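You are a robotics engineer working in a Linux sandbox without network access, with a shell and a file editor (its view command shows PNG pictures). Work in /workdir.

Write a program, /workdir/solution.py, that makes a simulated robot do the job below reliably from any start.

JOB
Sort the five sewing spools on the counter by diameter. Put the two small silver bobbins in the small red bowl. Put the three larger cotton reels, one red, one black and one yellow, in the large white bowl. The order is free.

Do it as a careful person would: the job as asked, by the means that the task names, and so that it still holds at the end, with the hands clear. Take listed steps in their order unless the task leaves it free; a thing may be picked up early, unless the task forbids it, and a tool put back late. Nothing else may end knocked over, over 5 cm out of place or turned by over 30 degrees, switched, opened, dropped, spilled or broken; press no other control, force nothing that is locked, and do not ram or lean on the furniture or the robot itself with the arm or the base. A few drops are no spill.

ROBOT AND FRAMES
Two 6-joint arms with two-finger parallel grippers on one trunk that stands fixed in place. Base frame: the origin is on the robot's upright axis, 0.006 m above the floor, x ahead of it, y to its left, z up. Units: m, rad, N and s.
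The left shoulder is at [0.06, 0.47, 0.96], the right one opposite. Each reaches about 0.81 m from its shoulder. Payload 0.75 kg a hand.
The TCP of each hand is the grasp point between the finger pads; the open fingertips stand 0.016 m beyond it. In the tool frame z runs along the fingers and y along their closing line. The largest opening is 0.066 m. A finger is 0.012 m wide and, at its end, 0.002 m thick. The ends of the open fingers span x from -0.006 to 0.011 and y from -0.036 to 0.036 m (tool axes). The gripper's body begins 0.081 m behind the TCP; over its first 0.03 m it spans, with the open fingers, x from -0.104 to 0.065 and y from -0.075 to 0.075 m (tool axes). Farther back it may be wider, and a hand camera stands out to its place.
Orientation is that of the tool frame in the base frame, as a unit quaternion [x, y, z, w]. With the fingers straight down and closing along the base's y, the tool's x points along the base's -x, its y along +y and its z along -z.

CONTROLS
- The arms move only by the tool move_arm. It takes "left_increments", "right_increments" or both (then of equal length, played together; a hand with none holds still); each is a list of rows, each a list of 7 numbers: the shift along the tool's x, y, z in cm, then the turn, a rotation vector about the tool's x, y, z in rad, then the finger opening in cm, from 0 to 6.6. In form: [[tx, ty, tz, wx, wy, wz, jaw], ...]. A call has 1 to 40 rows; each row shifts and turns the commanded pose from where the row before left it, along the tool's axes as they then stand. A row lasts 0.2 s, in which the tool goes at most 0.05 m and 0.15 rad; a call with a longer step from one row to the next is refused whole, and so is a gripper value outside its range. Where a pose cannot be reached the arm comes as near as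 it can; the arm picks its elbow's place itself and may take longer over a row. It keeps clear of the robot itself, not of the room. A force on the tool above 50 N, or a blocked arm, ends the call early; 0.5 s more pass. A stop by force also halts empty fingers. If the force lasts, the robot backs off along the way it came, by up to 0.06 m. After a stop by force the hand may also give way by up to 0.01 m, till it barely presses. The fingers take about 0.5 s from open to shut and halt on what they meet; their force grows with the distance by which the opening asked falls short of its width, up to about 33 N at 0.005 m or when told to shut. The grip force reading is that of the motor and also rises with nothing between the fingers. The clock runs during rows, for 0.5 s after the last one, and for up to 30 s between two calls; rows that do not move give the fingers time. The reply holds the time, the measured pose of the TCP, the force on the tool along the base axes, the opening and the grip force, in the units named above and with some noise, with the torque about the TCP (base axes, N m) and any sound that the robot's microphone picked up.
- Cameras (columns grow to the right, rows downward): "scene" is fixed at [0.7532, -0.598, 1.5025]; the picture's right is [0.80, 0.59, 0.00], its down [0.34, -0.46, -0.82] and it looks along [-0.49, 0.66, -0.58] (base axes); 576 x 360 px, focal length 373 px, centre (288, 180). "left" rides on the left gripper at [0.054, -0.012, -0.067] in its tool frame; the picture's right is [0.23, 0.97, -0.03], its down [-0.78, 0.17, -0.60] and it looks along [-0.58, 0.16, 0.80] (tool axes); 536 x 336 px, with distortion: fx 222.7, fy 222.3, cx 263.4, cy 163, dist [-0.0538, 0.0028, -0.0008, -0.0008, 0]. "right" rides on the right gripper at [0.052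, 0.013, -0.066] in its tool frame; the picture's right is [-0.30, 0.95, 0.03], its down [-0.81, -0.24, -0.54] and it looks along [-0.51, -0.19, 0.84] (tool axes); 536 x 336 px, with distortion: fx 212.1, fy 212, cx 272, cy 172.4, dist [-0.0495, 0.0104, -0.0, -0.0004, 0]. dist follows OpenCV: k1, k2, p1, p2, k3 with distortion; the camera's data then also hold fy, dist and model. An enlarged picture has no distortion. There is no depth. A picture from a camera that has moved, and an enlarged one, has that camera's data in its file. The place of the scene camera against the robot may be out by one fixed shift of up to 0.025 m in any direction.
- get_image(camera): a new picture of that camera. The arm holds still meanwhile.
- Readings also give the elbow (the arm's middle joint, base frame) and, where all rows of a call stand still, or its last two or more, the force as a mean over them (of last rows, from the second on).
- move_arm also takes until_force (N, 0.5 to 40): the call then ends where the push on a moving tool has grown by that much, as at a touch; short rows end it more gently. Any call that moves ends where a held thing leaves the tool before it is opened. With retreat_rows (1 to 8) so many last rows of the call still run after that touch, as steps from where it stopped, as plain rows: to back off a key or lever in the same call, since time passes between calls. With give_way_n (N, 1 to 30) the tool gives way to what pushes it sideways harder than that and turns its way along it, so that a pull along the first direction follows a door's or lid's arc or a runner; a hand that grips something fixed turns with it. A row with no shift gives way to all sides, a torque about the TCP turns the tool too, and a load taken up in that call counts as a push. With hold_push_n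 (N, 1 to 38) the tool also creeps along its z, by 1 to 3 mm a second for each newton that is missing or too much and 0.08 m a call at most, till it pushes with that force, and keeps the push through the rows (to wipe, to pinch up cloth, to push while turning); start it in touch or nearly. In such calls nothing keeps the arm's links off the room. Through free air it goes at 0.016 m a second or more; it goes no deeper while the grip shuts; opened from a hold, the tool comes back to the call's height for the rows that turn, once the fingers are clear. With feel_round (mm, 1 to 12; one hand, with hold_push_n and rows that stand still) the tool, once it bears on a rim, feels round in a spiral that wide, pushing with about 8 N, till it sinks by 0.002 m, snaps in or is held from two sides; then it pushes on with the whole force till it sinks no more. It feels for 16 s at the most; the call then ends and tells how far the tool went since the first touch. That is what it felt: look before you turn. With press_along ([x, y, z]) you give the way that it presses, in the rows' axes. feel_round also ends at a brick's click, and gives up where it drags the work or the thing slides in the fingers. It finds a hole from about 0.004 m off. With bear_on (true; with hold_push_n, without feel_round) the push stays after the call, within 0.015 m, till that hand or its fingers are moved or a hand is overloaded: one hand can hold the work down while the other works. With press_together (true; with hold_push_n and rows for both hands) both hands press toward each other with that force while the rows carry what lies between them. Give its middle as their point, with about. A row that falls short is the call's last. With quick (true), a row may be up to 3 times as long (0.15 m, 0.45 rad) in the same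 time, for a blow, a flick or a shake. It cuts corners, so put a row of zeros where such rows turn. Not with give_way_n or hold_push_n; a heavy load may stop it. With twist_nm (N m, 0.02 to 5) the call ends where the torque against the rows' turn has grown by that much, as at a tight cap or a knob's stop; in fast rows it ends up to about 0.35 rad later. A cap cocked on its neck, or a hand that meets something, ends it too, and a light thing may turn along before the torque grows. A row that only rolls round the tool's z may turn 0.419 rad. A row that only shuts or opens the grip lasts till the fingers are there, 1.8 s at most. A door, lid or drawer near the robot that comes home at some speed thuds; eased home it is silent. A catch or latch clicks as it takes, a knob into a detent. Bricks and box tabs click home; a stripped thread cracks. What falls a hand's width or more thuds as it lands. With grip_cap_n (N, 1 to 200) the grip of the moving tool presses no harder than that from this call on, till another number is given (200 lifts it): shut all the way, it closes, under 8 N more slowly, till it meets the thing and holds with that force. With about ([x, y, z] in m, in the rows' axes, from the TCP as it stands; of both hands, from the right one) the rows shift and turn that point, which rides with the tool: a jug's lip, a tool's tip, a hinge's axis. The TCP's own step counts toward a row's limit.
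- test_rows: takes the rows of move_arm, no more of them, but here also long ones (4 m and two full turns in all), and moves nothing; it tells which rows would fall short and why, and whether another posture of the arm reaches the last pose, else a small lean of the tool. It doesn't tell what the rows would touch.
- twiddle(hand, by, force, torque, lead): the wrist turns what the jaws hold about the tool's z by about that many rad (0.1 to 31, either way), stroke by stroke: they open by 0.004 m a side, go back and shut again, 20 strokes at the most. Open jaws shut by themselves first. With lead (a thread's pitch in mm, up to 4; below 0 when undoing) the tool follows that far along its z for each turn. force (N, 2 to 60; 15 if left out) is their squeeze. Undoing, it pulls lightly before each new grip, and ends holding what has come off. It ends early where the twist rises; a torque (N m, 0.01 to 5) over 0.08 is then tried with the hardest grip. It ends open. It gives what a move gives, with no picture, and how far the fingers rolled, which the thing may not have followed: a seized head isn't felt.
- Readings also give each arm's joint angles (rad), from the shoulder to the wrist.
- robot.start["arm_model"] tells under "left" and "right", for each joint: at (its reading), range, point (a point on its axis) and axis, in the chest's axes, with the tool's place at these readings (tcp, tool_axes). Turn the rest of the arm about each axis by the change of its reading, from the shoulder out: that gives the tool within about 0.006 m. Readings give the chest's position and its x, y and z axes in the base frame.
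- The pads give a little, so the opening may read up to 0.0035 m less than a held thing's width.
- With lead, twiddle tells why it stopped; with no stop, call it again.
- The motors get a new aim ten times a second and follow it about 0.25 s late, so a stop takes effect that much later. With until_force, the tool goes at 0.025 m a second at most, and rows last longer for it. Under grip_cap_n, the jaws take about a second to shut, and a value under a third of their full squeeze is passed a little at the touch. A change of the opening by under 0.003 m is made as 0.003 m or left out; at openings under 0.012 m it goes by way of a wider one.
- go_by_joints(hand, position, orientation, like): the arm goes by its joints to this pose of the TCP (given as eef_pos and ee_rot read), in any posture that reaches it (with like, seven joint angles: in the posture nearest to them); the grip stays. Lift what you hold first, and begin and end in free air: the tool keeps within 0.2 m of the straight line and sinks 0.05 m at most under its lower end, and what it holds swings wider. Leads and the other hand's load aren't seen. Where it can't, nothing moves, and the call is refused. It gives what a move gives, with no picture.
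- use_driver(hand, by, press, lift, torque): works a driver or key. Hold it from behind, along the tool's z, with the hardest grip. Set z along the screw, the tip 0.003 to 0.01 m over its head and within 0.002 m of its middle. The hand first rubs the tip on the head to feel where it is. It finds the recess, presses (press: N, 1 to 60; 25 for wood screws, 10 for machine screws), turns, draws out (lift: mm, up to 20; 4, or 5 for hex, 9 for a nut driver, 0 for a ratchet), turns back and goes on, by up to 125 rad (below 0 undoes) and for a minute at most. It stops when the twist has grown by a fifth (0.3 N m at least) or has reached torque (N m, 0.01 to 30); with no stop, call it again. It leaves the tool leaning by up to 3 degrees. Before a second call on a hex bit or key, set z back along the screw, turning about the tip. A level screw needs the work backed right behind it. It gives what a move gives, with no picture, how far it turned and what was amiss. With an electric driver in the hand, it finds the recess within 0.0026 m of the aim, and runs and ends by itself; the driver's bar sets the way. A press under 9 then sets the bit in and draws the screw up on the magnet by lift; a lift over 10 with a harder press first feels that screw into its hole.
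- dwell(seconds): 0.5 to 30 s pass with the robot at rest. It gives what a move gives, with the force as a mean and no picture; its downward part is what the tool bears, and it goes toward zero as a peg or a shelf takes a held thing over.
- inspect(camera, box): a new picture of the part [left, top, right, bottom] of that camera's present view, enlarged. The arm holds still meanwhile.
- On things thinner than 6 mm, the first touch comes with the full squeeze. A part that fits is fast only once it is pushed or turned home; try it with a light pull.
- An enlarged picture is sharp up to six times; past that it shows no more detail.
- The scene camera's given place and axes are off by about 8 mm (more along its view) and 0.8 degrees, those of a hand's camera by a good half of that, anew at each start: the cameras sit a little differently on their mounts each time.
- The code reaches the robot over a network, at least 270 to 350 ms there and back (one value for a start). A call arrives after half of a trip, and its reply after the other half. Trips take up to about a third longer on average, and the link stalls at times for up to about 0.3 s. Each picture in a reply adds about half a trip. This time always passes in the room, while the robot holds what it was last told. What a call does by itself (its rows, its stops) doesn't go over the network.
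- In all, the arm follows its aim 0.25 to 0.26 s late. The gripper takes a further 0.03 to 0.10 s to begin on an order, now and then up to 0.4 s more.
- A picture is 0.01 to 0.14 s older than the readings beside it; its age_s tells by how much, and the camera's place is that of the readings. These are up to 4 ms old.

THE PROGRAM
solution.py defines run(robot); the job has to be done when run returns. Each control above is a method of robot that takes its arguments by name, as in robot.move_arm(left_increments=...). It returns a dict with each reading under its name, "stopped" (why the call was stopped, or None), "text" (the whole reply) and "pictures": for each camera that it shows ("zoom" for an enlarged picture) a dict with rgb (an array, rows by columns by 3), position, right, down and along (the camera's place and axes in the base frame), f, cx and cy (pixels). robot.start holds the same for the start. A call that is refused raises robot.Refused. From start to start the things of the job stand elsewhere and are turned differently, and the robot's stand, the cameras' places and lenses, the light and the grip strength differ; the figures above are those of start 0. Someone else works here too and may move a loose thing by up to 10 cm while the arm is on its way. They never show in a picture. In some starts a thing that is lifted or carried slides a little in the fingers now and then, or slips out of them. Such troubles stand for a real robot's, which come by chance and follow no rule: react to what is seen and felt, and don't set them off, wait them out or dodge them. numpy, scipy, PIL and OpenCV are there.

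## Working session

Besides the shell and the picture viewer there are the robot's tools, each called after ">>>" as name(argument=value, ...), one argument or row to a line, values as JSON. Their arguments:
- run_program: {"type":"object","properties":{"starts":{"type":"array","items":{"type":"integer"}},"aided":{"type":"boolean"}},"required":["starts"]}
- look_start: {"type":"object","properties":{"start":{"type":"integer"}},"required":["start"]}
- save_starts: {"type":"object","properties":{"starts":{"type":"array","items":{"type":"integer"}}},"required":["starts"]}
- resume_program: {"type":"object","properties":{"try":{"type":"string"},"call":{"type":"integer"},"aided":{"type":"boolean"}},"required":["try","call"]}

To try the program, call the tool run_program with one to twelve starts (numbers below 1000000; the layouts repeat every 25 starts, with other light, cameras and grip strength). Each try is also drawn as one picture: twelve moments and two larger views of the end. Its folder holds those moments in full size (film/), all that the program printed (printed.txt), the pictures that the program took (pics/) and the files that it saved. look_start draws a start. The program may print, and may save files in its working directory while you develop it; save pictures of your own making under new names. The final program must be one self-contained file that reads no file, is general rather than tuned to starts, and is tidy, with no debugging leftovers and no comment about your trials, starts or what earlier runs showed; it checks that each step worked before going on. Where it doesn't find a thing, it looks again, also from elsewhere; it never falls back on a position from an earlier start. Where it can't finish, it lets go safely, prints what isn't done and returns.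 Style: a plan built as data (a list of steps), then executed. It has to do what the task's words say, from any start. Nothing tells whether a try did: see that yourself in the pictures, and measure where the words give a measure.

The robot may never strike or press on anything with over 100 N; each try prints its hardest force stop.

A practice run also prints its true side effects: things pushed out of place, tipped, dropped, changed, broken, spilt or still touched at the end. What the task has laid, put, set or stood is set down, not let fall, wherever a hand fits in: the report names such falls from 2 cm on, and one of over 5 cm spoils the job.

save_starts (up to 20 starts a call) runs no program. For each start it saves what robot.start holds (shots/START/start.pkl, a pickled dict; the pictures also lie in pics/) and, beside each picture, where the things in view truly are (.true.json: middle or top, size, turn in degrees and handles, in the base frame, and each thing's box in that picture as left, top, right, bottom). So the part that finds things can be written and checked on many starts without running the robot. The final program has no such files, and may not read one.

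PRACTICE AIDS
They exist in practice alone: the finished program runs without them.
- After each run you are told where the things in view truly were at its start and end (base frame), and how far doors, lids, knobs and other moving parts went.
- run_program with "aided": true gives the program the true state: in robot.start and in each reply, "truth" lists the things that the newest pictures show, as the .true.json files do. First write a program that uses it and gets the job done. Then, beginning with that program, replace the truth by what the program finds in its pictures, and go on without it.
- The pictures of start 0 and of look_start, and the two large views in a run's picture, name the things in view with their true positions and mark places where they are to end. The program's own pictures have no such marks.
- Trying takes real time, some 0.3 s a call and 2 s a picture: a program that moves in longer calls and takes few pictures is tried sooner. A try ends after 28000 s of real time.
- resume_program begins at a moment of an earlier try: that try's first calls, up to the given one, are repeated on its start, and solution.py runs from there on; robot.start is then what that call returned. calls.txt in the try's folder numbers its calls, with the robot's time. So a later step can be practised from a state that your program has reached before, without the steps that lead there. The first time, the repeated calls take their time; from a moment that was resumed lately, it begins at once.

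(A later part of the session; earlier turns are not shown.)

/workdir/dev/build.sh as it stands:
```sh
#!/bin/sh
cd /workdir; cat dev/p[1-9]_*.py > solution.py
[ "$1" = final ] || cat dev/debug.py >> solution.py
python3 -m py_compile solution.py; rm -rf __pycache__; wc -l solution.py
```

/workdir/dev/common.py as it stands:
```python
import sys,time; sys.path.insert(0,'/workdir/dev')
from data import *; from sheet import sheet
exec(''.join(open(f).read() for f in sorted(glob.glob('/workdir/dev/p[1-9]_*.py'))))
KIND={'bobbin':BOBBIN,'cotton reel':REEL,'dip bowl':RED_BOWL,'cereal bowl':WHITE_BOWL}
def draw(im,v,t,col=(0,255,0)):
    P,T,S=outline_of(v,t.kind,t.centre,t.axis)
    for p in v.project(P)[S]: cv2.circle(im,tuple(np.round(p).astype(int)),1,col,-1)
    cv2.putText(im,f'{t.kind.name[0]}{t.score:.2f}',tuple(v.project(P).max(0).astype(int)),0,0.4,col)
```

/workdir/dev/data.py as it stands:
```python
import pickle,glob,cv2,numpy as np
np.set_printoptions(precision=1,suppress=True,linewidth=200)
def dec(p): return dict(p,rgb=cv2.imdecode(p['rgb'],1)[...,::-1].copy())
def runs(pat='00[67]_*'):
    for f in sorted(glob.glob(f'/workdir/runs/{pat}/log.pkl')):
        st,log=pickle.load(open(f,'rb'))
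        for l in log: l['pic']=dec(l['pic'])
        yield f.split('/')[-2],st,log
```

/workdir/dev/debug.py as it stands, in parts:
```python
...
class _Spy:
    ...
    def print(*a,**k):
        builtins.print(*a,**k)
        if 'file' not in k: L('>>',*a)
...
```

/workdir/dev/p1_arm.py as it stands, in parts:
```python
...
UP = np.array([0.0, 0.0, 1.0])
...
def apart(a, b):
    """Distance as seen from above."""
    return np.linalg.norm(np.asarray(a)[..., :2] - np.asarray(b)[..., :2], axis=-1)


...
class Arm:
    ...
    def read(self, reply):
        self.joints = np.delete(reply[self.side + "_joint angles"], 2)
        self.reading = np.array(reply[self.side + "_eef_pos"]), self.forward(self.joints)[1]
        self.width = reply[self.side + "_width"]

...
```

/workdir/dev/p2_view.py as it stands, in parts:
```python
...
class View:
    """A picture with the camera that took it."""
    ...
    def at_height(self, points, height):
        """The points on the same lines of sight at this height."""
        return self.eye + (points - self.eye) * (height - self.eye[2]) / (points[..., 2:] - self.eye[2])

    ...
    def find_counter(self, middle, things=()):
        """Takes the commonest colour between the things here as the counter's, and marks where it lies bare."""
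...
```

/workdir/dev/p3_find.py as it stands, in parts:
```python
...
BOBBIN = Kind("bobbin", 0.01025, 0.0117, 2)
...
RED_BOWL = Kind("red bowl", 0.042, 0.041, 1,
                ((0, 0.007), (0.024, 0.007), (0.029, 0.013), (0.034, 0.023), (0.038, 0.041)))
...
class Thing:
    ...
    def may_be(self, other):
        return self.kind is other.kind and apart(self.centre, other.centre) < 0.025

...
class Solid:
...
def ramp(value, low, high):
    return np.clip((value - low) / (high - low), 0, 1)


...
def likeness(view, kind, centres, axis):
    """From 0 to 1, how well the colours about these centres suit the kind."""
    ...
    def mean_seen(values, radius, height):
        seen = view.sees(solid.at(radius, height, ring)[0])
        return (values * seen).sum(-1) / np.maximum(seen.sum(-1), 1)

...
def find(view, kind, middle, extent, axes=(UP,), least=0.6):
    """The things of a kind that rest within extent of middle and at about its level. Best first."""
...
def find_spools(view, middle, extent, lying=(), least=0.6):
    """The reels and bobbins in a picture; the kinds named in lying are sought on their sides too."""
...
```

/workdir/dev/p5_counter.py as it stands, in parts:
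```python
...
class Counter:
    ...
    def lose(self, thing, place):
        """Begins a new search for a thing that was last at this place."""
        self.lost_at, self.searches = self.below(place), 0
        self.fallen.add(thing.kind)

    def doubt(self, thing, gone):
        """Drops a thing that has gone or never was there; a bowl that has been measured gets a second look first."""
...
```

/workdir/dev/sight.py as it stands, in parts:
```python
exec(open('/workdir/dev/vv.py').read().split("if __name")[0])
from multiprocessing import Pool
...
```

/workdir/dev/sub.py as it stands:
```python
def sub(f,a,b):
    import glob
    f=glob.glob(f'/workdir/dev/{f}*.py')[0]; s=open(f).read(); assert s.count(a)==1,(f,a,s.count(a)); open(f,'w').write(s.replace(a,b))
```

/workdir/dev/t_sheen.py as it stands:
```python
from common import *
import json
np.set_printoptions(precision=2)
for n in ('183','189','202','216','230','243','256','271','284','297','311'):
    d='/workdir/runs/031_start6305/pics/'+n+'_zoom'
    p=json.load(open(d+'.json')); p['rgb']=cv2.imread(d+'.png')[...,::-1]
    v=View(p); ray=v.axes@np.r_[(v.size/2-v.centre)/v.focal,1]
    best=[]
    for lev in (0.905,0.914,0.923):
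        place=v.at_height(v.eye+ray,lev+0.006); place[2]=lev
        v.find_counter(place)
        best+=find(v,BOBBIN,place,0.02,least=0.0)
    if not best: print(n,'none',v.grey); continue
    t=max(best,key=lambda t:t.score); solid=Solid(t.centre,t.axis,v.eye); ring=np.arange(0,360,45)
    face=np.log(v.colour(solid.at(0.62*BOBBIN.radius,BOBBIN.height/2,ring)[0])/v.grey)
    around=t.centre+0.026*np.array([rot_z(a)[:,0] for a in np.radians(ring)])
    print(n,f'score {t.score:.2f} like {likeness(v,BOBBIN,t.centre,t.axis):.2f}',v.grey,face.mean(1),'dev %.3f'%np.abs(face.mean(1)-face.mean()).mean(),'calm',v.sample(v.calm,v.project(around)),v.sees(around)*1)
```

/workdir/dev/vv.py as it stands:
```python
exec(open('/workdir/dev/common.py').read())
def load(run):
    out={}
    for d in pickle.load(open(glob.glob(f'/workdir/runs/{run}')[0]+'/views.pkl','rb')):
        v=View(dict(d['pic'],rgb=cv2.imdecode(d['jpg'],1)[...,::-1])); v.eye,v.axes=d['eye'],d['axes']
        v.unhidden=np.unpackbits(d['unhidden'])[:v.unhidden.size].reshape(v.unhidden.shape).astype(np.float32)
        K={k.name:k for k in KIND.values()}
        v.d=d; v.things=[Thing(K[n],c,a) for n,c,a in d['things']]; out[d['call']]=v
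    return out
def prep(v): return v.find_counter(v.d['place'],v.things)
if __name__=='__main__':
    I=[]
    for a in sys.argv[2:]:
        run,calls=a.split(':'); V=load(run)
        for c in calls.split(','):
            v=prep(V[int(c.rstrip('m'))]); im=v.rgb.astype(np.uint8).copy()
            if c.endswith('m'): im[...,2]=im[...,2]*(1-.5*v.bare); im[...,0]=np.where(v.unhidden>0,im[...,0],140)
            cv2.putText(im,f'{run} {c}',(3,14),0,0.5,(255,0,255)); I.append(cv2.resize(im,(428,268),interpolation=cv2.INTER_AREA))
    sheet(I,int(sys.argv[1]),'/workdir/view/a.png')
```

```bash
cd /workdir; cat > dev/e1.py <<'E'
from sub import sub
sub('p3','''    even = ramp(mean_seen(np.abs(face.mean(-1) - light[..., None]), 0.62 * kind.radius, top), 0.15, 0.06)
''','''    patchy = face.mean(-1) - light[..., None]
    sheen = (patchy - np.roll(patchy, 4, -1)) / 2 * (kind is BOBBIN)  # metal may shine more on one side
    even = ramp(mean_seen(np.abs(patchy - np.clip(sheen, -0.08, 0.08)), 0.62 * kind.radius, top), 0.15, 0.06)
''')
sub('p5','TRIES_FOR_EACH = 6','TRIES_FOR_EACH = 8')
sub('p5','''        self.mistaken = []  # what turned out to be something else
''','''        self.mistaken = []  # what turned out to be something else
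        self.vanished = []  # what was not seen again in its place
''')
sub('p5','''        if gone:
            self.lose(thing, thing.centre)
''','''        if gone:
            self.vanished.append(thing)
            self.lose(thing, thing.centre)
''')
sub('p5','''        self.things += [seen for seen in new if seen.score > 0.8 or not any(
            other.kind is seen.kind and apart(other.centre, seen.centre) < 0.025 for other in self.mistaken)]
''','''        for seen in new:
            seen.failed = next((thing.failed for thing in self.vanished[::-1] if seen.may_be(thing)), [])
            if seen.score > 0.8 or not any(map(seen.may_be, self.mistaken)):
                self.things.append(seen)
''')
sub('p5','''        if seen is None:
            self.doubt(''','''        if seen is None:
            thing.failed[-1:] = [axes]
            self.doubt(''')
sub('p3','''    def __str__(self):''','''    def may_be(self, other):
        return self.kind is other.kind and apart(self.centre, other.centre) < 0.025

    def __str__(self):''')
E
python3 dev/e1.py; rm dev/e1.py; (T="bowl zoom tile glance" timeout 570 python3 dev/t_det.py '023_*' '028_*' 2>&1 | cut -c1-250)
```

```text
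bowl bob up FALSE 10 med 0.46 0.52(023s49:13) 0.50(023s46:10) 0.48(028s2985:68) 0.47(023s60:13) 0.47(023s40:10) [46, 44, 41, 41, 41]
bowl bob up true 42 med 0.92 0.69(028s2985:143) 0.78(023s49:223) 0.81(028s610:156) 0.81(023s49:223) 0.82(023s30:178) [83, 85, 86, 86, 88, 89, 90]
bowl cot up true 84 med 0.98 0.95(023s45:64) 0.95(023s45:64) 0.96(023s45:94) 0.96(023s45:94) 0.96(023s43:44) [96, 96, 97, 97, 97, 97, 97]
glance bob up FALSE 214 med 0.44 0.86(028s2985:13) 0.63(023s40:171) 0.62(023s43:20) 0.61(023s43:116) 0.61(023s43:126) [60, 60, 59, 58, 57, 57, 57]
glance bob up true 194 med 0.82 0.00(023s49:115) 0.00(023s49:117) 0.44(023s30:129) 0.46(023s48:115) 0.47(023s48:68) [48, 48, 49, 50, 53, 53, 53]
glance cot up true 181 med 0.89 0.00(023s30:24) 0.00(023s30:58) 0.72(023s49:35) 0.78(023s44:70) 0.78(023s49:30) [79, 79, 79, 80, 80, 81, 81]
tile bob up FALSE 74 med 0.44 0.69(028s610:7) 0.62(028s610:5) 0.62(028s610:5) 0.58(028s610:4) 0.54(023s43:7) [52, 52, 51, 50, 50, 50, 49]
tile bob up true 47 med 0.78 0.00(023s40:4) 0.00(028s610:4) 0.00(028s610:5) 0.00(028s610:5) 0.00(028s610:7) [43, 58, 60, 68, 68, 69, 70]
tile cot up FALSE 6 med 0.94 0.95(028s610:5) 0.95(028s610:4) 0.94(028s610:5) 0.94(028s610:5) 0.93(023s43:5) [93]
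tile cot up true 53 med 0.89 0.00(023s43:5) 0.00(023s43:5) 0.00(028s610:4) 0.00(028s610:5) 0.00(028s610:5) [0, 82, 83, 83, 84, 84, 86]
zoom bob up FALSE 10 med 0.45 0.57(028s2985:132) 0.48(023s49:139) 0.47(023s49:12) 0.46(023s40:9) 0.45(023s30:141) [45, 43, 42, 41, 40]
zoom bob up true 76 med 0.90 0.81(023s30:207) 0.81(023s49:155) 0.82(023s30:156) 0.83(023s71:123) 0.83(023s71:126) [84, 84, 84, 84, 85, 85, 85]
zoom cot up true 104 med 0.94 0.83(023s71:22) 0.85(023s89:79) 0.85(023s49:33) 0.86(023s43:52) 0.86(023s49:108) [88, 89, 89, 89, 89, 89, 89]
```

```bash
cd /workdir; python3 dev/t_sheen.py | cut -c1-30
```

```text
183 score 0.91 like 1.00 [140.
189 score 0.83 like 1.00 [155.
202 score 0.85 like 1.00 [158.
216 score 0.85 like 1.00 [143.
230 score 0.83 like 1.00 [153.
243 score 0.85 like 1.00 [149.
256 score 0.86 like 1.00 [152.
271 score 0.85 like 1.00 [166.
284 score 0.84 like 1.00 [150.
297 score 0.87 like 1.00 [145.
311 score 0.82 like 1.00 [119.
```

```bash
cd /workdir; python3 - <<'E'
exec(open('/workdir/dev/vv.py').read().split("if __name__")[0].replace("from common","import sys;sys.path.insert(0,'/workdir/dev')\nfrom common"))
v=load('028_start2985')[13]; prep(v)
for f in find_spools(v,v.d['place'],0.2,(),0.6): print(f.kind.name,f.centre*1000,round(f.score,2))
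print([(t['name'],t['centre']) for t in v.d['truth'] if t['name']=='bobbin'])
E
dev/build.sh
```

```text
cotton reel [ 373.  -565.9  929. ] 0.77
bobbin [ 278.1 -760.   907.9] 0.86
bobbin [ 267.5 -743.9  927. ] 0.81
[('bobbin', [0.287, -0.733, 0.926]), ('bobbin', [0.488, -0.464, 0.926])]
1669 solution.py
```

>>> run_program(
  starts=[6305,6000],
  aided=true,
)

```text
start 6305: the program ran to its end; ended at 492 s after 223 calls; force stops 0; side effects: none; picture: runs/033_start6305/film.png
truly, at the start (base frame, m): bobbin middle [0.546, -0.151, 0.92], turned -5.0 degrees; dip bowl middle [0.587, -0.241, 0.935], turned -101.0 degrees; bobbin middle [0.49, 0.095, 0.92], turned -127.0 degrees; cotton reel middle [0.684, -0.083, 0.938], turned -42.0 degrees; cereal bowl middle [0.517, 0.214, 0.944], turned -178.0 degrees; cotton reel middle [0.592, 0.078, 0.938], turned -163.0 degrees; cotton reel middle [0.641, -0.152, 0.938], turned 63.0 degrees
truly, at the end (base frame, m): bobbin middle [0.583, -0.245, 0.928], turned 1.0 degrees; dip bowl middle [0.59, -0.242, 0.935], turned -102.0 degrees; bobbin middle [0.601, -0.239, 0.927], turned -115.0 degrees; cotton reel middle [0.504, 0.232, 0.945], turned -45.0 degrees; cereal bowl middle [0.517, 0.214, 0.944], turned -178.0 degrees; cotton reel middle [0.505, 0.195, 0.945], turned -85.0 degrees; cotton reel middle [0.538, 0.213, 0.945], turned 114.0 degrees
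truly, parts that move: baking cabinet top drawer slides from 0 (shut) to 420 (open) mm: 0 at the start, 0 to 0 on the way, 0 at the end
calls 223 clock 492.3 cpu 106

start 6000: the program ran to its end; ended at 421 s after 194 calls; force stops 0; side effects: none; picture: runs/033_start6000/film.png
truly, at the start (base frame, m): bobbin middle [0.512, -0.065, 0.91], turned 82.0 degrees; dip bowl middle [0.472, -0.277, 0.925], turned 173.0 degrees; bobbin middle [0.449, 0.059, 0.91], turned -62.0 degrees; cotton reel middle [0.622, 0.008, 0.928], turned 120.0 degrees; cereal bowl middle [0.417, 0.256, 0.934], turned 101.0 degrees; cotton reel middle [0.518, 0.229, 0.928], turned 10.0 degrees; cotton reel middle [0.533, 0.172, 0.928], turned -124.0 degrees; milk jug middle [0.603, 0.256, 0.952], turned 178.0 degrees
truly, at the end (base frame, m): bobbin middle [0.474, -0.27, 0.918], turned 78.0 degrees; dip bowl middle [0.476, -0.275, 0.925], turned 170.0 degrees; bobbin middle [0.49, -0.27, 0.917], turned -129.0 degrees; cotton reel middle [0.407, 0.275, 0.935], turned 132.0 degrees; cereal bowl middle [0.417, 0.256, 0.934], turned 101.0 degrees; cotton reel middle [0.434, 0.26, 0.935], turned -12.0 degrees; cotton reel middle [0.405, 0.237, 0.935], turned -66.0 degrees; milk jug middle [0.603, 0.256, 0.952], turned 178.0 degrees
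truly, parts that move: baking cabinet top drawer slides from 0 (shut) to 420 (open) mm: 0 at the start, 0 to 0 on the way, 0 at the end
calls 194 clock 420.7 cpu 106
```

```bash
cd /workdir; dev/build.sh final; awk 'length>120' solution.py; grep -c "open(\|pickle\|truth" solution.py; cp solution.py dev/final_v3.py; md5sum solution.py
```

```text
1601 solution.py
0
e18d9c8a9bc00b999d92bf67bf05e29f  solution.py
```

>>> run_program(
  starts=[8000,8103,8204,8305,8407,8509,8610,8712,8815,8918,9021,9124],
)

```text
start 8000: the program ran to its end; ended at 380 s after 170 calls; force stops 0; side effects: none; picture: runs/034_start8000/film.png
truly, at the start (base frame, m): bobbin middle [0.512, -0.065, 0.91], turned 82.0 degrees; dip bowl middle [0.472, -0.277, 0.925], turned 173.0 degrees; bobbin middle [0.449, 0.059, 0.91], turned -62.0 degrees; cotton reel middle [0.622, 0.008, 0.928], turned 120.0 degrees; cereal bowl middle [0.417, 0.256, 0.934], turned 101.0 degrees; cotton reel middle [0.518, 0.229, 0.928], turned 10.0 degrees; cotton reel middle [0.533, 0.172, 0.928], turned -124.0 degrees; milk jug middle [0.603, 0.256, 0.952], turned 178.0 degrees
truly, at the end (base frame, m): bobbin middle [0.463, -0.28, 0.917], turned 80.0 degrees; dip bowl middle [0.47, -0.276, 0.925], turned 170.0 degrees; bobbin middle [0.483, -0.272, 0.917], turned -93.0 degrees; cotton reel middle [0.41, 0.355, 0.935], turned 134.0 degrees; cereal bowl middle [0.425, 0.339, 0.934], turned 101.0 degrees; cotton reel middle [0.447, 0.343, 0.935], turned 10.0 degrees; cotton reel middle [0.415, 0.319, 0.935], turned -86.0 degrees; decaf pod middle [0.629, 0.478, 0.923], turned 175.0 degrees; intense pod middle [0.625, 0.524, 0.923], turned 135.0 degrees; single origin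 pod middle [0.633, 0.432, 0.923], turned -145.0 degrees; mild pod middle [0.622, 0.57, 0.923], turned 95.0 degrees; milk jug middle [0.603, 0.256, 0.952], turned 178.0 degrees; pod tray middle [0.65, 0.503, 0.91], turned -85.0 degrees; decaf pod middle [0.675, 0.482, 0.923], turned -25.0 degrees; intense pod middle [0.671, 0.528, 0.923], turned -65.0 degrees; single origin pod middle [0.679, 0.436, 0.923], turned 15.0 degrees
truly, parts that move: baking cabinet top drawer slides from 0 (shut) to 420 (open) mm: 0 at the start, 0 to 0 on the way, 0 at the end

start 8103: the program ran to its end; ended at 420 s after 191 calls; force stops 0; side effects: none; picture: runs/034_start8103/film.png
truly, at the start (base frame, m): bobbin middle [0.43, -0.15, 0.911], turned -49.0 degrees; dip bowl middle [0.481, -0.338, 0.925], turned -18.0 degrees; bobbin middle [0.559, 0.071, 0.911], turned 14.0 degrees; cotton reel middle [0.422, -0.001, 0.929], turned 62.0 degrees; cereal bowl middle [0.497, 0.298, 0.934], turned 44.0 degrees; cotton reel middle [0.514, -0.156, 0.929], turned -9.0 degrees; cotton reel middle [0.63, 0.108, 0.929], turned 78.0 degrees; orange half middle [0.641, -0.135, 0.93], turned 76.0 degrees
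truly, at the end (base frame, m): bobbin middle [0.494, -0.335, 0.918], turned -75.0 degrees; dip bowl middle [0.483, -0.338, 0.925], turned -19.0 degrees; bobbin middle [0.473, -0.341, 0.918], turned -80.0 degrees; cotton reel middle [0.519, 0.299, 0.936], turned 110.0 degrees; cereal bowl middle [0.497, 0.299, 0.934], turned 44.0 degrees; cotton reel middle [0.485, 0.279, 0.936], turned 79.0 degrees; cotton reel middle [0.482, 0.316, 0.936], turned 45.0 degrees; egg middle [0.579, -0.381, 0.941], turned 127.0 degrees; egg middle [0.612, -0.422, 0.941], turned 179.0 degrees; egg middle [0.621, -0.348, 0.942], turned -80.0 degrees; egg middle [0.646, -0.464, 0.941], turned -131.0 degrees; egg tray middle [0.634, -0.406, 0.913], turned -50.0 degrees; egg middle [0.655, -0.388, 0.942], turned -30.0 degrees; batter jug middle [0.637, -0.647, 0.955], turned 114.0 degrees
truly, parts that move: baking cabinet top drawer slides from 0 (shut) to 420 (open) mm: 0 at the start, 0 to 0 on the way, 0 at the end
Step pick failed: the cotton reel has been moved.

start 8204: the program ran to its end; ended at 347 s after 159 calls; force stops 0; side effects: none; picture: runs/034_start8204/film.png
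truly, at the start (base frame, m): bobbin middle [0.443, -0.234, 0.926], turned -9.0 degrees; dip bowl middle [0.485, -0.401, 0.94], turned 108.0 degrees; bobbin middle [0.458, -0.12, 0.926], turned 101.0 degrees; cotton reel middle [0.68, -0.158, 0.944], turned 97.0 degrees; cereal bowl middle [0.548, 0.035, 0.949], turned 91.0 degrees; cotton reel middle [0.533, -0.117, 0.944], turned 53.0 degrees; cotton reel middle [0.603, -0.219, 0.944], turned -43.0 degrees
truly, at the end (base frame, m): bobbin middle [0.5, -0.399, 0.933], turned -31.0 degrees; dip bowl middle [0.486, -0.401, 0.94], turned 108.0 degrees; bobbin middle [0.478, -0.399, 0.933], turned 72.0 degrees; cotton reel middle [0.563, 0.048, 0.951], turned 169.0 degrees; cereal bowl middle [0.55, 0.036, 0.949], turned 89.0 degrees; cotton reel middle [0.563, 0.018, 0.951], turned 39.0 degrees; cotton reel middle [0.535, 0.033, 0.951], turned -70.0 degrees; egg middle [0.614, -0.543, 0.956], turned 142.0 degrees; egg middle [0.653, -0.507, 0.956], turned 92.0 degrees; egg tray middle [0.671, -0.528, 0.928], turned -137.0 degrees; egg middle [0.692, -0.471, 0.956], turned 40.0 degrees; egg middle [0.689, -0.548, 0.957], turned -117.0 degrees
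truly, parts that move: baking cabinet top drawer slides from 0 (shut) to 420 (open) mm: 83.8 at the start, 83.8 to 83.8 on the way, 83.8 at the end
Step pick failed: the cotton reel has been moved.

start 8305: the program ran to its end; ended at 498 s after 222 calls; force stops 0; side effects: none; picture: runs/034_start8305/film.png
truly, at the start (base frame, m): bobbin middle [0.546, -0.151, 0.92], turned -5.0 degrees; dip bowl middle [0.587, -0.241, 0.935], turned -101.0 degrees; bobbin middle [0.49, 0.095, 0.92], turned -127.0 degrees; cotton reel middle [0.684, -0.083, 0.938], turned -42.0 degrees; cereal bowl middle [0.517, 0.214, 0.944], turned -178.0 degrees; cotton reel middle [0.592, 0.078, 0.938], turned -163.0 degrees; cotton reel middle [0.641, -0.152, 0.938], turned 63.0 degrees
truly, at the end (base frame, m): bobbin middle [0.601, -0.235, 0.939], turned 13.0 degrees; dip bowl middle [0.589, -0.24, 0.935], turned -101.0 degrees; bobbin middle [0.599, -0.236, 0.927], turned 145.0 degrees; cotton reel middle [0.507, 0.196, 0.945], turned 21.0 degrees; cereal bowl middle [0.517, 0.214, 0.944], turned -178.0 degrees; cotton reel middle [0.539, 0.213, 0.945], turned -159.0 degrees; cotton reel middle [0.504, 0.234, 0.945], turned 64.0 degrees
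truly, parts that move: baking cabinet top drawer slides from 0 (shut) to 420 (open) mm: 0 at the start, 0 to 0 on the way, 0 at the end
Step pick failed: the cotton reel has been moved.
Step pick failed: a better look has ruled out one cotton reel.

start 8407: the program ran to its end; ended at 455 s after 206 calls; force stops 0; side effects: none; picture: runs/034_start8407/film.png
truly, at the start (base frame, m): bobbin middle [0.323, -0.096, 0.906], turned 3.0 degrees; dip bowl middle [0.408, -0.345, 0.921], turned 173.0 degrees; bobbin middle [0.495, 0.027, 0.906], turned -93.0 degrees; cotton reel middle [0.517, -0.086, 0.925], turned -111.0 degrees; cereal bowl middle [0.463, 0.157, 0.93], turned 1.0 degrees; cotton reel middle [0.473, -0.158, 0.925], turned 79.0 degrees; cotton reel middle [0.537, -0.024, 0.925], turned 11.0 degrees; mild pod middle [0.633, 0.456, 0.919], turned 87.0 degrees; intense pod middle [0.63, 0.41, 0.919], turned 127.0 degrees; decaf pod middle [0.628, 0.364, 0.919], turned 167.0 degrees; small water jug middle [0.595, -0.232, 0.936], turned 167.0 degrees; single origin pod middle [0.625, 0.318, 0.919], turned -153.0 degrees; pod tray middle [0.652, 0.386, 0.906], turned -93.0 degrees; mild pod middle [0.679, 0.453, 0.919], turned -113.0 degrees; intense pod middle [0.676, 0.407, 0.919], turned -73.0 degrees
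truly, at the end (base frame, m): bobbin middle [0.419, -0.34, 0.913], turned -31.0 degrees; dip bowl middle [0.408, -0.344, 0.921], turned 172.0 degrees; bobbin middle [0.399, -0.347, 0.913], turned -102.0 degrees; cotton reel middle [0.451, 0.139, 0.932], turned -41.0 degrees; cereal bowl middle [0.464, 0.157, 0.93], turned 1.0 degrees; cotton reel middle [0.484, 0.157, 0.932], turned 112.0 degrees; cotton reel middle [0.457, 0.178, 0.932], turned 27.0 degrees; egg middle [0.555, -0.477, 0.937], turned 129.0 degrees; egg middle [0.601, -0.45, 0.937], turned 79.0 degrees; egg middle [0.628, -0.498, 0.937], turned -130.0 degrees; egg tray middle [0.614, -0.475, 0.908], turned -150.0 degrees; mild pod middle [0.633, 0.456, 0.919], turned 87.0 degrees; intense pod middle [0.63, 0.41, 0.919], turned 127.0 degrees; egg middle [0.648, -0.425, 0.936], turned 27.0 degrees; decaf pod middle [0.628, 0.364, 0.919], turned 167.0 degrees; batter jug middle [0.615, -0.647, 0.951], turned 117.0 degrees

start 8509: the program ran to its end; ended at 433 s after 194 calls; force stops 0; side effects: none; picture: runs/034_start8509/film.png
truly, at the start (base frame, m): bobbin middle [0.526, 0.107, 0.907], turned -37.0 degrees; dip bowl middle [0.464, -0.119, 0.922], turned -164.0 degrees; bobbin middle [0.424, 0.015, 0.907], turned -100.0 degrees; cotton reel middle [0.574, 0.04, 0.925], turned 58.0 degrees; cereal bowl middle [0.462, 0.373, 0.931], turned 96.0 degrees; cotton reel middle [0.61, 0.088, 0.925], turned -40.0 degrees; cotton reel middle [0.566, -0.066, 0.925], turned 114.0 degrees; milk jug middle [0.639, 0.264, 0.949], turned -117.0 degrees
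truly, at the end (base frame, m): bobbin middle [0.477, -0.11, 0.926], turned -79.0 degrees; dip bowl middle [0.468, -0.116, 0.922], turned -164.0 degrees; bobbin middle [0.474, -0.11, 0.914], turned -114.0 degrees; cotton reel middle [0.447, 0.388, 0.932], turned 39.0 degrees; cereal bowl middle [0.462, 0.373, 0.931], turned 96.0 degrees; cotton reel middle [0.453, 0.351, 0.932], turned 42.0 degrees; cotton reel middle [0.485, 0.376, 0.932], turned 162.0 degrees; milk jug middle [0.639, 0.264, 0.949], turned -117.0 degrees
truly, parts that move: baking cabinet top drawer slides from 0 (shut) to 420 (open) mm: 83.7 at the start, 83.7 to 83.7 on the way, 83.7 at the end

start 8610: the program ran to its end; ended at 870 s after 368 calls; force stops 0; side effects: none; picture: runs/034_start8610/film.png
truly, at the start (base frame, m): bobbin middle [0.287, -0.733, 0.926], turned 105.0 degrees; dip bowl middle [0.208, -0.641, 0.94], turned -102.0 degrees; bobbin middle [0.488, -0.464, 0.926], turned 115.0 degrees; cotton reel middle [0.383, -0.55, 0.944], turned -5.0 degrees; cereal bowl middle [0.582, -0.324, 0.949], turned 51.0 degrees; cotton reel middle [0.458, -0.667, 0.944], turned -51.0 degrees; cotton reel middle [0.373, -0.682, 0.944], turned -108.0 degrees; milk jug middle [0.635, -0.489, 0.967], turned 136.0 degrees
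truly, at the end (base frame, m): bobbin middle [0.218, -0.652, 0.933], turned 104.0 degrees; dip bowl middle [0.211, -0.644, 0.94], turned -103.0 degrees; bobbin middle [0.223, -0.661, 0.945], turned 70.0 degrees; cotton reel middle [0.596, -0.313, 0.951], turned 41.0 degrees; cereal bowl middle [0.582, -0.324, 0.949], turned 51.0 degrees; cotton reel middle [0.589, -0.347, 0.951], turned -2.0 degrees; orange half middle [0.556, -0.622, 0.945], turned 88.0 degrees; fruit board middle [0.554, -0.662, 0.924], turned 88.0 degrees; milk jug middle [0.635, -0.489, 0.967], turned 136.0 degrees; orange half middle [0.553, -0.702, 0.945], turned 88.0 degrees
truly, parts that move: baking cabinet top drawer slides from 0 (shut) to 420 (open) mm: 60.7 at the start, 60.7 to 60.7 on the way, 60.7 at the end
Step pick failed: a better look has ruled out one cotton reel.
Step put failed: the bobbin is not seen in the red bowl.
Step pick failed: the bobbin is not where it was thought to be.
Step pick failed: the bobbin is not where it was thought to be.
Step pick failed: the bobbin is not where it was thought to be.
Step pick failed: the bobbin is not where it was thought to be.
Step pick failed: the bobbin is not where it was thought to be.
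Step pick failed: the bobbin is not where it was thought to be.
Step pick failed: the bobbin is not where it was thought to be.
Step pick failed: the bobbin is not where it was thought to be.
Step pick failed: the bobbin is not where it was thought to be.
Not done: 1 bobbin(s) not seen in the red bowl.

start 8712: the program ran to its end; ended at 302 s after 147 calls; force stops 0; side effects: none; picture: runs/034_start8712/film.png
truly, at the start (base frame, m): bobbin middle [0.392, 0.144, 0.919], turned -90.0 degrees; dip bowl middle [0.519, -0.015, 0.933], turned 114.0 degrees; bobbin middle [0.519, 0.15, 0.919], turned -25.0 degrees; cotton reel middle [0.395, 0.273, 0.937], turned -129.0 degrees; cereal bowl middle [0.354, 0.407, 0.942], turned -170.0 degrees; cotton reel middle [0.468, 0.089, 0.937], turned 26.0 degrees; cotton reel middle [0.512, 0.081, 0.937], turned -110.0 degrees; milk jug middle [0.599, 0.437, 0.96], turned -163.0 degrees
truly, at the end (base frame, m): bobbin middle [0.525, -0.021, 0.926], turned -91.0 degrees; dip bowl middle [0.518, -0.013, 0.933], turned 114.0 degrees; bobbin middle [0.524, -0.018, 0.938], turned -38.0 degrees; cotton reel middle [0.373, 0.414, 0.944], turned -94.0 degrees; cereal bowl middle [0.354, 0.406, 0.942], turned -170.0 degrees; cotton reel middle [0.348, 0.384, 0.944], turned 97.0 degrees; cotton reel middle [0.338, 0.42, 0.944], turned -105.0 degrees; milk jug middle [0.599, 0.437, 0.96], turned -163.0 degrees; decaf pod middle [0.584, 0.583, 0.932], turned 174.0 degrees; intense pod middle [0.581, 0.628, 0.932], turned 134.0 degrees; mild pod middle [0.577, 0.674, 0.932], turned 94.0 degrees; pod tray middle [0.605, 0.607, 0.919], turned -86.0 degrees; decaf pod middle [0.63, 0.586, 0.932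], turned -26.0 degrees; intense pod middle [0.626, 0.632, 0.932], turned -66.0 degrees
truly, parts that move: baking cabinet top drawer slides from 0 (shut) to 420 (open) mm: 0 at the start, 0 to 0 on the way, 0 at the end

start 8815: the program ran to its end; ended at 437 s after 203 calls; force stops 0; side effects: none; picture: runs/034_start8815/film.png
truly, at the start (base frame, m): bobbin middle [0.597, -0.179, 0.906], turned 81.0 degrees; dip bowl middle [0.548, -0.289, 0.921], turned -155.0 degrees; bobbin middle [0.405, -0.009, 0.906], turned 53.0 degrees; cotton reel middle [0.457, 0.008, 0.924], turned 93.0 degrees; cereal bowl middle [0.468, 0.198, 0.93], turned 105.0 degrees; cotton reel middle [0.474, -0.114, 0.924], turned -3.0 degrees; cotton reel middle [0.587, -0.025, 0.924], turned -100.0 degrees
truly, at the end (base frame, m): bobbin middle [0.549, -0.29, 0.914], turned 77.0 degrees; dip bowl middle [0.551, -0.286, 0.921], turned -154.0 degrees; bobbin middle [0.561, -0.282, 0.913], turned -58.0 degrees; cotton reel middle [0.456, 0.18, 0.931], turned 136.0 degrees; cereal bowl middle [0.468, 0.198, 0.93], turned 105.0 degrees; cotton reel middle [0.491, 0.197, 0.931], turned 46.0 degrees; cotton reel middle [0.46, 0.216, 0.931], turned -89.0 degrees; egg middle [0.67, -0.498, 0.937], turned 180.0 degrees; egg middle [0.679, -0.446, 0.936], turned 130.0 degrees; egg middle [0.688, -0.394, 0.936], turned 78.0 degrees
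truly, parts that move: baking cabinet top drawer slides from 0 (shut) to 420 (open) mm: 39.3 at the start, 39.3 to 39.3 on the way, 39.3 at the end

start 8918: the program ran to its end; ended at 367 s after 178 calls; force stops 0; side effects: none; picture: runs/034_start8918/film.png
truly, at the start (base frame, m): bobbin middle [0.387, -0.046, 0.924], turned 137.0 degrees; dip bowl middle [0.533, -0.16, 0.939], turned -147.0 degrees; bobbin middle [0.576, 0.207, 0.924], turned 174.0 degrees; cotton reel middle [0.573, 0.25, 0.943], turned -109.0 degrees; cereal bowl middle [0.43, 0.3, 0.948], turned 18.0 degrees; cotton reel middle [0.603, 0.156, 0.943], turned -6.0 degrees; cotton reel middle [0.584, 0.03, 0.943], turned -2.0 degrees; batter jug middle [0.692, -0.46, 0.969], turned 119.0 degrees
truly, at the end (base frame, m): bobbin middle [0.544, -0.151, 0.931], turned 112.0 degrees; dip bowl middle [0.533, -0.157, 0.939], turned -153.0 degrees; bobbin middle [0.525, -0.161, 0.931], turned 122.0 degrees; cotton reel middle [0.444, 0.302, 0.95], turned -106.0 degrees; cereal bowl middle [0.425, 0.3, 0.948], turned 21.0 degrees; cotton reel middle [0.417, 0.279, 0.95], turned 60.0 degrees; cotton reel middle [0.416, 0.316, 0.949], turned -13.0 degrees; single origin pod middle [0.644, 0.483, 0.937], turned -166.0 degrees; decaf pod middle [0.657, 0.527, 0.937], turned 154.0 degrees; intense pod middle [0.67, 0.571, 0.937], turned 114.0 degrees; single origin pod middle [0.688, 0.47, 0.937], turned -6.0 degrees; batter jug middle [0.692, -0.46, 0.969], turned 119.0 degrees
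truly, parts that move: baking cabinet top drawer slides from 0 (shut) to 420 (open) mm: 67.3 at the start, 67.3 to 67.3 on the way, 67.3 at the end
Step pick failed: the cotton reel has been moved.

start 9021: the program ran to its end; ended at 304 s after 149 calls; force stops 0; side effects: none; picture: runs/034_start9021/film.png
truly, at the start (base frame, m): bobbin middle [0.297, 0.123, 0.926], turned -147.0 degrees; dip bowl middle [0.36, -0.059, 0.94], turned -90.0 degrees; bobbin middle [0.279, 0.171, 0.926], turned -137.0 degrees; cotton reel middle [0.455, 0.213, 0.944], turned -138.0 degrees; cereal bowl middle [0.334, 0.384, 0.949], turned -104.0 degrees; cotton reel middle [0.435, 0.105, 0.944], turned -173.0 degrees; cotton reel middle [0.404, 0.262, 0.944], turned 97.0 degrees; milk jug middle [0.565, 0.347, 0.967], turned -126.0 degrees; orange half middle [0.585, 0.197, 0.945], turned 70.0 degrees; orange half middle [0.558, 0.121, 0.945], turned 70.0 degrees; fruit board middle [0.571, 0.159, 0.924], turned 70.0 degrees; batter jug middle [0.67, -0.404, 0.97], turned 126.0 degrees; decaf pod middle [0.504, 0.617, 0.939], turned 173.0 degrees; egg middle [0.603, -0.208, 0.956], turned 127.0 degrees
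truly, at the end (base frame, m): bobbin middle [0.368, -0.069, 0.945], turned -160.0 degrees; dip bowl middle [0.361, -0.062, 0.94], turned -91.0 degrees; bobbin middle [0.366, -0.073, 0.933], turned -142.0 degrees; cotton reel middle [0.328, 0.366, 0.951], turned -78.0 degrees; cereal bowl middle [0.334, 0.384, 0.949], turned -104.0 degrees; cotton reel middle [0.322, 0.397, 0.951], turned 176.0 degrees; cotton reel middle [0.353, 0.39, 0.951], turned 133.0 degrees; batter jug middle [0.67, -0.404, 0.97], turned 126.0 degrees
truly, parts that move: baking cabinet top drawer slides from 0 (shut) to 420 (open) mm: 0 at the start, 0 to 0 on the way, 0 at the end; milk frother start button slides from 0 (shut) to 2 (open) mm: -0 at the start, -0 to -0 on the way, -0 at the end
Step pick failed: the cotton reel has been moved.

start 9124: the program ran to its end; ended at 414 s after 197 calls; force stops 0; side effects: none; picture: runs/034_start9124/film.png
truly, at the start (base frame, m): bobbin middle [0.459, -0.049, 0.921], turned -61.0 degrees; dip bowl middle [0.551, -0.207, 0.936], turned -49.0 degrees; bobbin middle [0.428, 0.188, 0.921], turned 169.0 degrees; cotton reel middle [0.559, -0.037, 0.939], turned 23.0 degrees; cereal bowl middle [0.519, 0.376, 0.945], turned -8.0 degrees; cotton reel middle [0.464, 0.068, 0.939], turned 134.0 degrees; cotton reel middle [0.611, 0.041, 0.939], turned -130.0 degrees; orange half middle [0.687, 0.134, 0.94], turned 150.0 degrees
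truly, at the end (base frame, m): bobbin middle [0.54, -0.207, 0.928], turned -60.0 degrees; dip bowl middle [0.548, -0.201, 0.936], turned -48.0 degrees; bobbin middle [0.559, -0.196, 0.928], turned 134.0 degrees; cotton reel middle [0.511, 0.354, 0.946], turned 113.0 degrees; cereal bowl middle [0.519, 0.376, 0.945], turned -8.0 degrees; cotton reel middle [0.539, 0.381, 0.946], turned 164.0 degrees; cotton reel middle [0.505, 0.391, 0.946], turned -151.0 degrees; mild pod middle [0.609, 0.54, 0.934], turned 109.0 degrees; intense pod middle [0.624, 0.496, 0.934], turned 149.0 degrees; decaf pod middle [0.639, 0.453, 0.934], turned -171.0 degrees; single origin pod middle [0.654, 0.41, 0.934], turned -131.0 degrees; mild pod middle [0.652, 0.555, 0.934], turned -91.0 degrees; pod tray middle [0.653, 0.482, 0.921], turned -71.0 degrees; egg middle [0.669, -0.402, 0.952], turned -162.0 degrees; intense pod middle [0.667, 0.512, 0.934], turned -51.0 degrees; egg middle [0.662, -0.349, 0.951], turned 148.0 degrees
truly, parts that move: baking cabinet top drawer slides from 0 (shut) to 420 (open) mm: 74.7 at the start, 74.7 to 74.7 on the way, 74.7 at the end
```

```bash
cd /workdir; ls runs/034_start8000/film; ls runs/034_start8610/pics | grep "zoom.png" | cut -c1-3 | tr '\n' ' '; python3 - <<'E'
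import cv2,numpy as np,glob
def sheet(fs,w,h,n):
    ims=[]
    for f in fs:
        im=cv2.resize(cv2.imread(f),(w,h)); cv2.putText(im,f.split('/')[-1][:-4],(3,14),0,0.45,(0,255,255),1); ims.append(im)
    ims+=[0*ims[0]]*(-len(ims)%n)
    return np.vstack([np.hstack(ims[i:i+n]) for i in range(0,len(ims),n)])
cv2.imwrite('view/b.png',sheet(sorted(glob.glob('runs/034_start8000/film/*.png'))[:8],300,188,4))
cv2.imwrite('view/a.png',sheet([f for f in sorted(glob.glob('runs/034_start8610/pics/*_zoom.png')) if int(f.split('/')[-1][:3])>110][:56],170,106,7))
E
```

```text
00_0s.png
01_18s.png
02_36s.png
03_63s.png
04_88s.png
05_109s.png
06_140s.png
07_168s.png
08_215s.png
09_268s.png
10_318s.png
11_380s.png
005 006 008 009 010 012 016 017 021 022 029 033 044 057 059 063 067 077 089 090 094 097 108 118 120 123 127 136 147 149 152 155 165 176 177 180 181 188 189 190 191 192 193 208 209 217 218 219 220 221 222 235 236 243 244 245 246 247 248 261 262 269 270 271 272 273 274 288 289 297 298 299 300 301 302 315 316 322 323 324 325 326 327 340 341 345 346 353 354 355 356 357 358 371 372 378 379 380 381 382 383 405 406 409 410 
```

View /workdir/view/b.png

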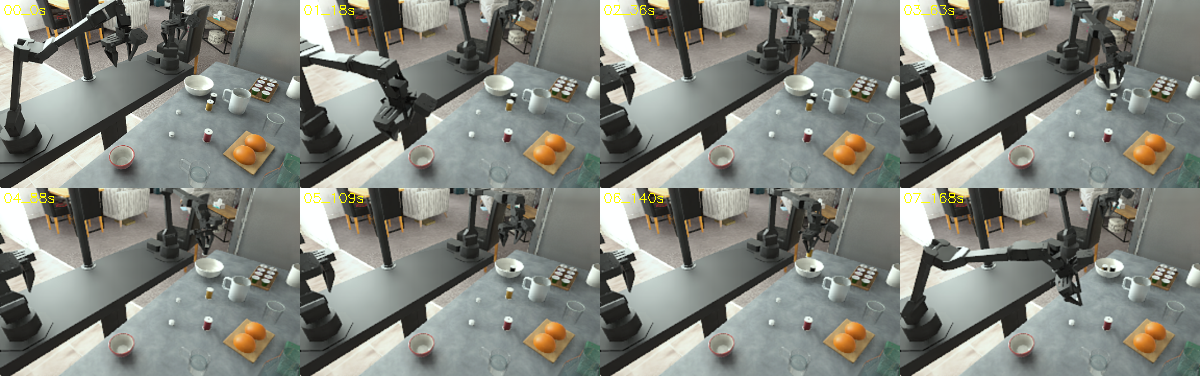

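View /workdir/view/a.png

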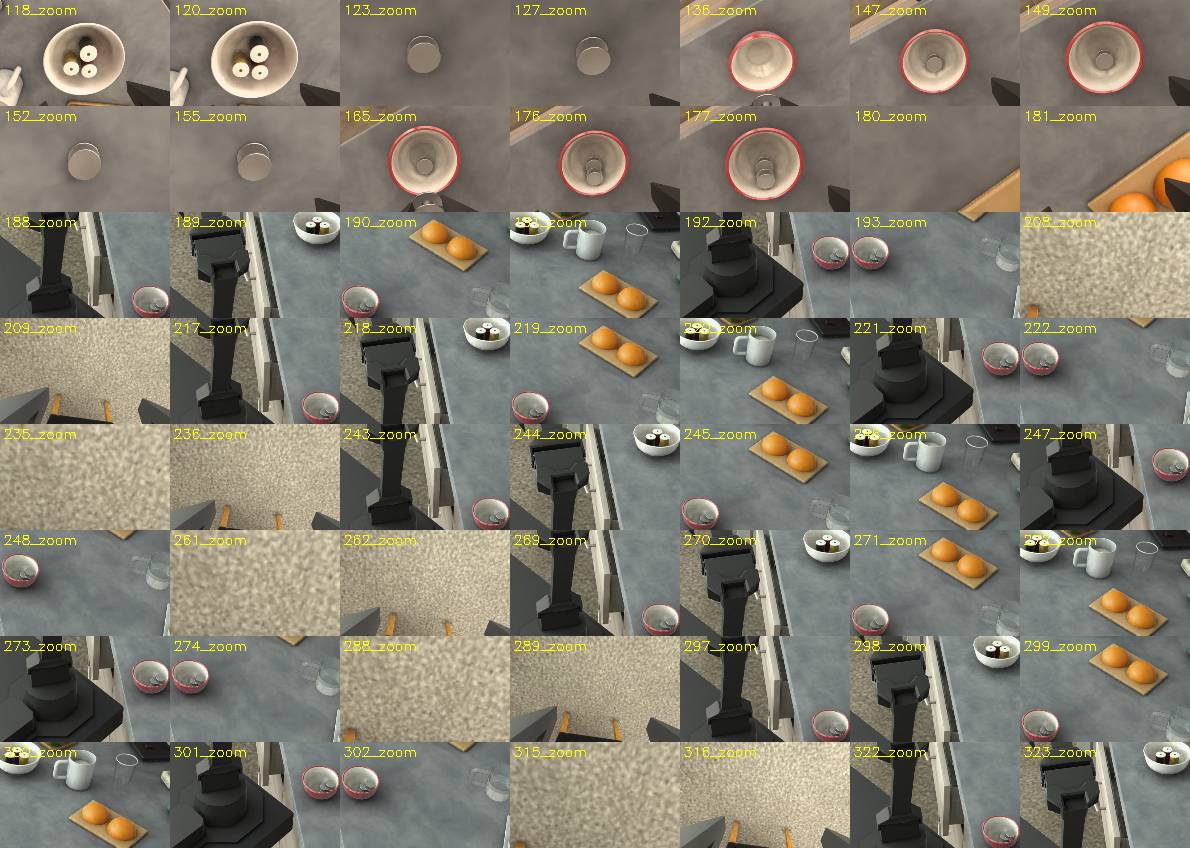

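```bash
cd /workdir; cat > dev/t_stack.py <<'E'
from common import *
import json
np.set_printoptions(precision=1)
ims=[]
for run,n in [a.split(':') for a in sys.argv[1:]]:
    d=glob.glob(f'/workdir/runs/*_start{run}')[-1]+'/pics/'
    d=d+n+'_zoom' if n!='last' else sorted(glob.glob(d+'*_zoom.png'))[-1][:-4]
    p=json.load(open(d+'.json')); im=cv2.imread(d+'.png'); p['rgb']=im[...,::-1]
    v=View(p); ray=v.axes@np.r_[(v.size/2-v.centre)/v.focal,1]; B=[]
    for lev in (0.895,0.907,0.919):
        place=v.at_height(v.eye+ray,lev+0.025); place[2]=lev
        v.find_counter(place,[Thing(RED_BOWL,place+0.02*UP,UP)]); B+=find(v,RED_BOWL,place,0.04)
    b=max(B,key=lambda t:t.score); floor=b.centre+(0.007-0.0205)*UP; v.crowded=True
    print(run,n,'bowl',b.centre*1000,b.axis*57)
    for rise in (0,0.0117):
        for t in find(v,BOBBIN,floor+rise*UP,0.6*0.042,least=0.2): print('   ',rise,(t.centre-floor)*1000,round(t.score,2),'like',likeness(v,BOBBIN,t.centre,t.axis).round(2),t.axis*57)
    for t in find_spools(v,floor,0.6*0.042,{BOBBIN},0.5): print('   all',t.kind.name,t.upright,(t.centre-floor)*1000,round(t.score,2)); draw(im,v,t)
    ims.append(im)
cv2.imwrite('/workdir/view/a.png',np.hstack(ims[:2]))
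E
python3 dev/t_stack.py 8610:149 8610:177
```

```text
8610 149 bowl [ 199.6 -659.3  941.3] [ 2.6  2.9 56.9]
    0 [ 4.7 -5.8 11.4] 0.92 like 1.0 [ 2.3  0.6 57. ]
    0.0117 [ 4.6 -5.7 11.8] 0.92 like 1.0 [ 2.4  0.5 56.9]
   all bobbin True [ 4.7 -5.8 11.4] 0.92
8610 177 bowl [ 200.1 -658.9  941.4] [ 2.7  2.8 56.9]
    0 [ 4.3 -5.2 12.6] 0.58 like 1.0 [ 4.1 -1.7 56.8]
    0 [-12.1 -20.9   7.8] 0.3 like 1.0 [ 2.2 -1.2 56.9]
    0.0117 [ 10.5 -15.2  22.6] 0.86 like 1.0 [ 6.4 -4.5 56.5]
    0.0117 [-13.  -17.1  14.5] 0.32 like 1.0 [ 0.3 -5.1 56.8]
    0.0117 [ 2.2  4.4 26.4] 0.2 like 0.48 [ 0.5  3.7 56.9]
   all bobbin True [ 4.3 -5.2 12.6] 0.58
```

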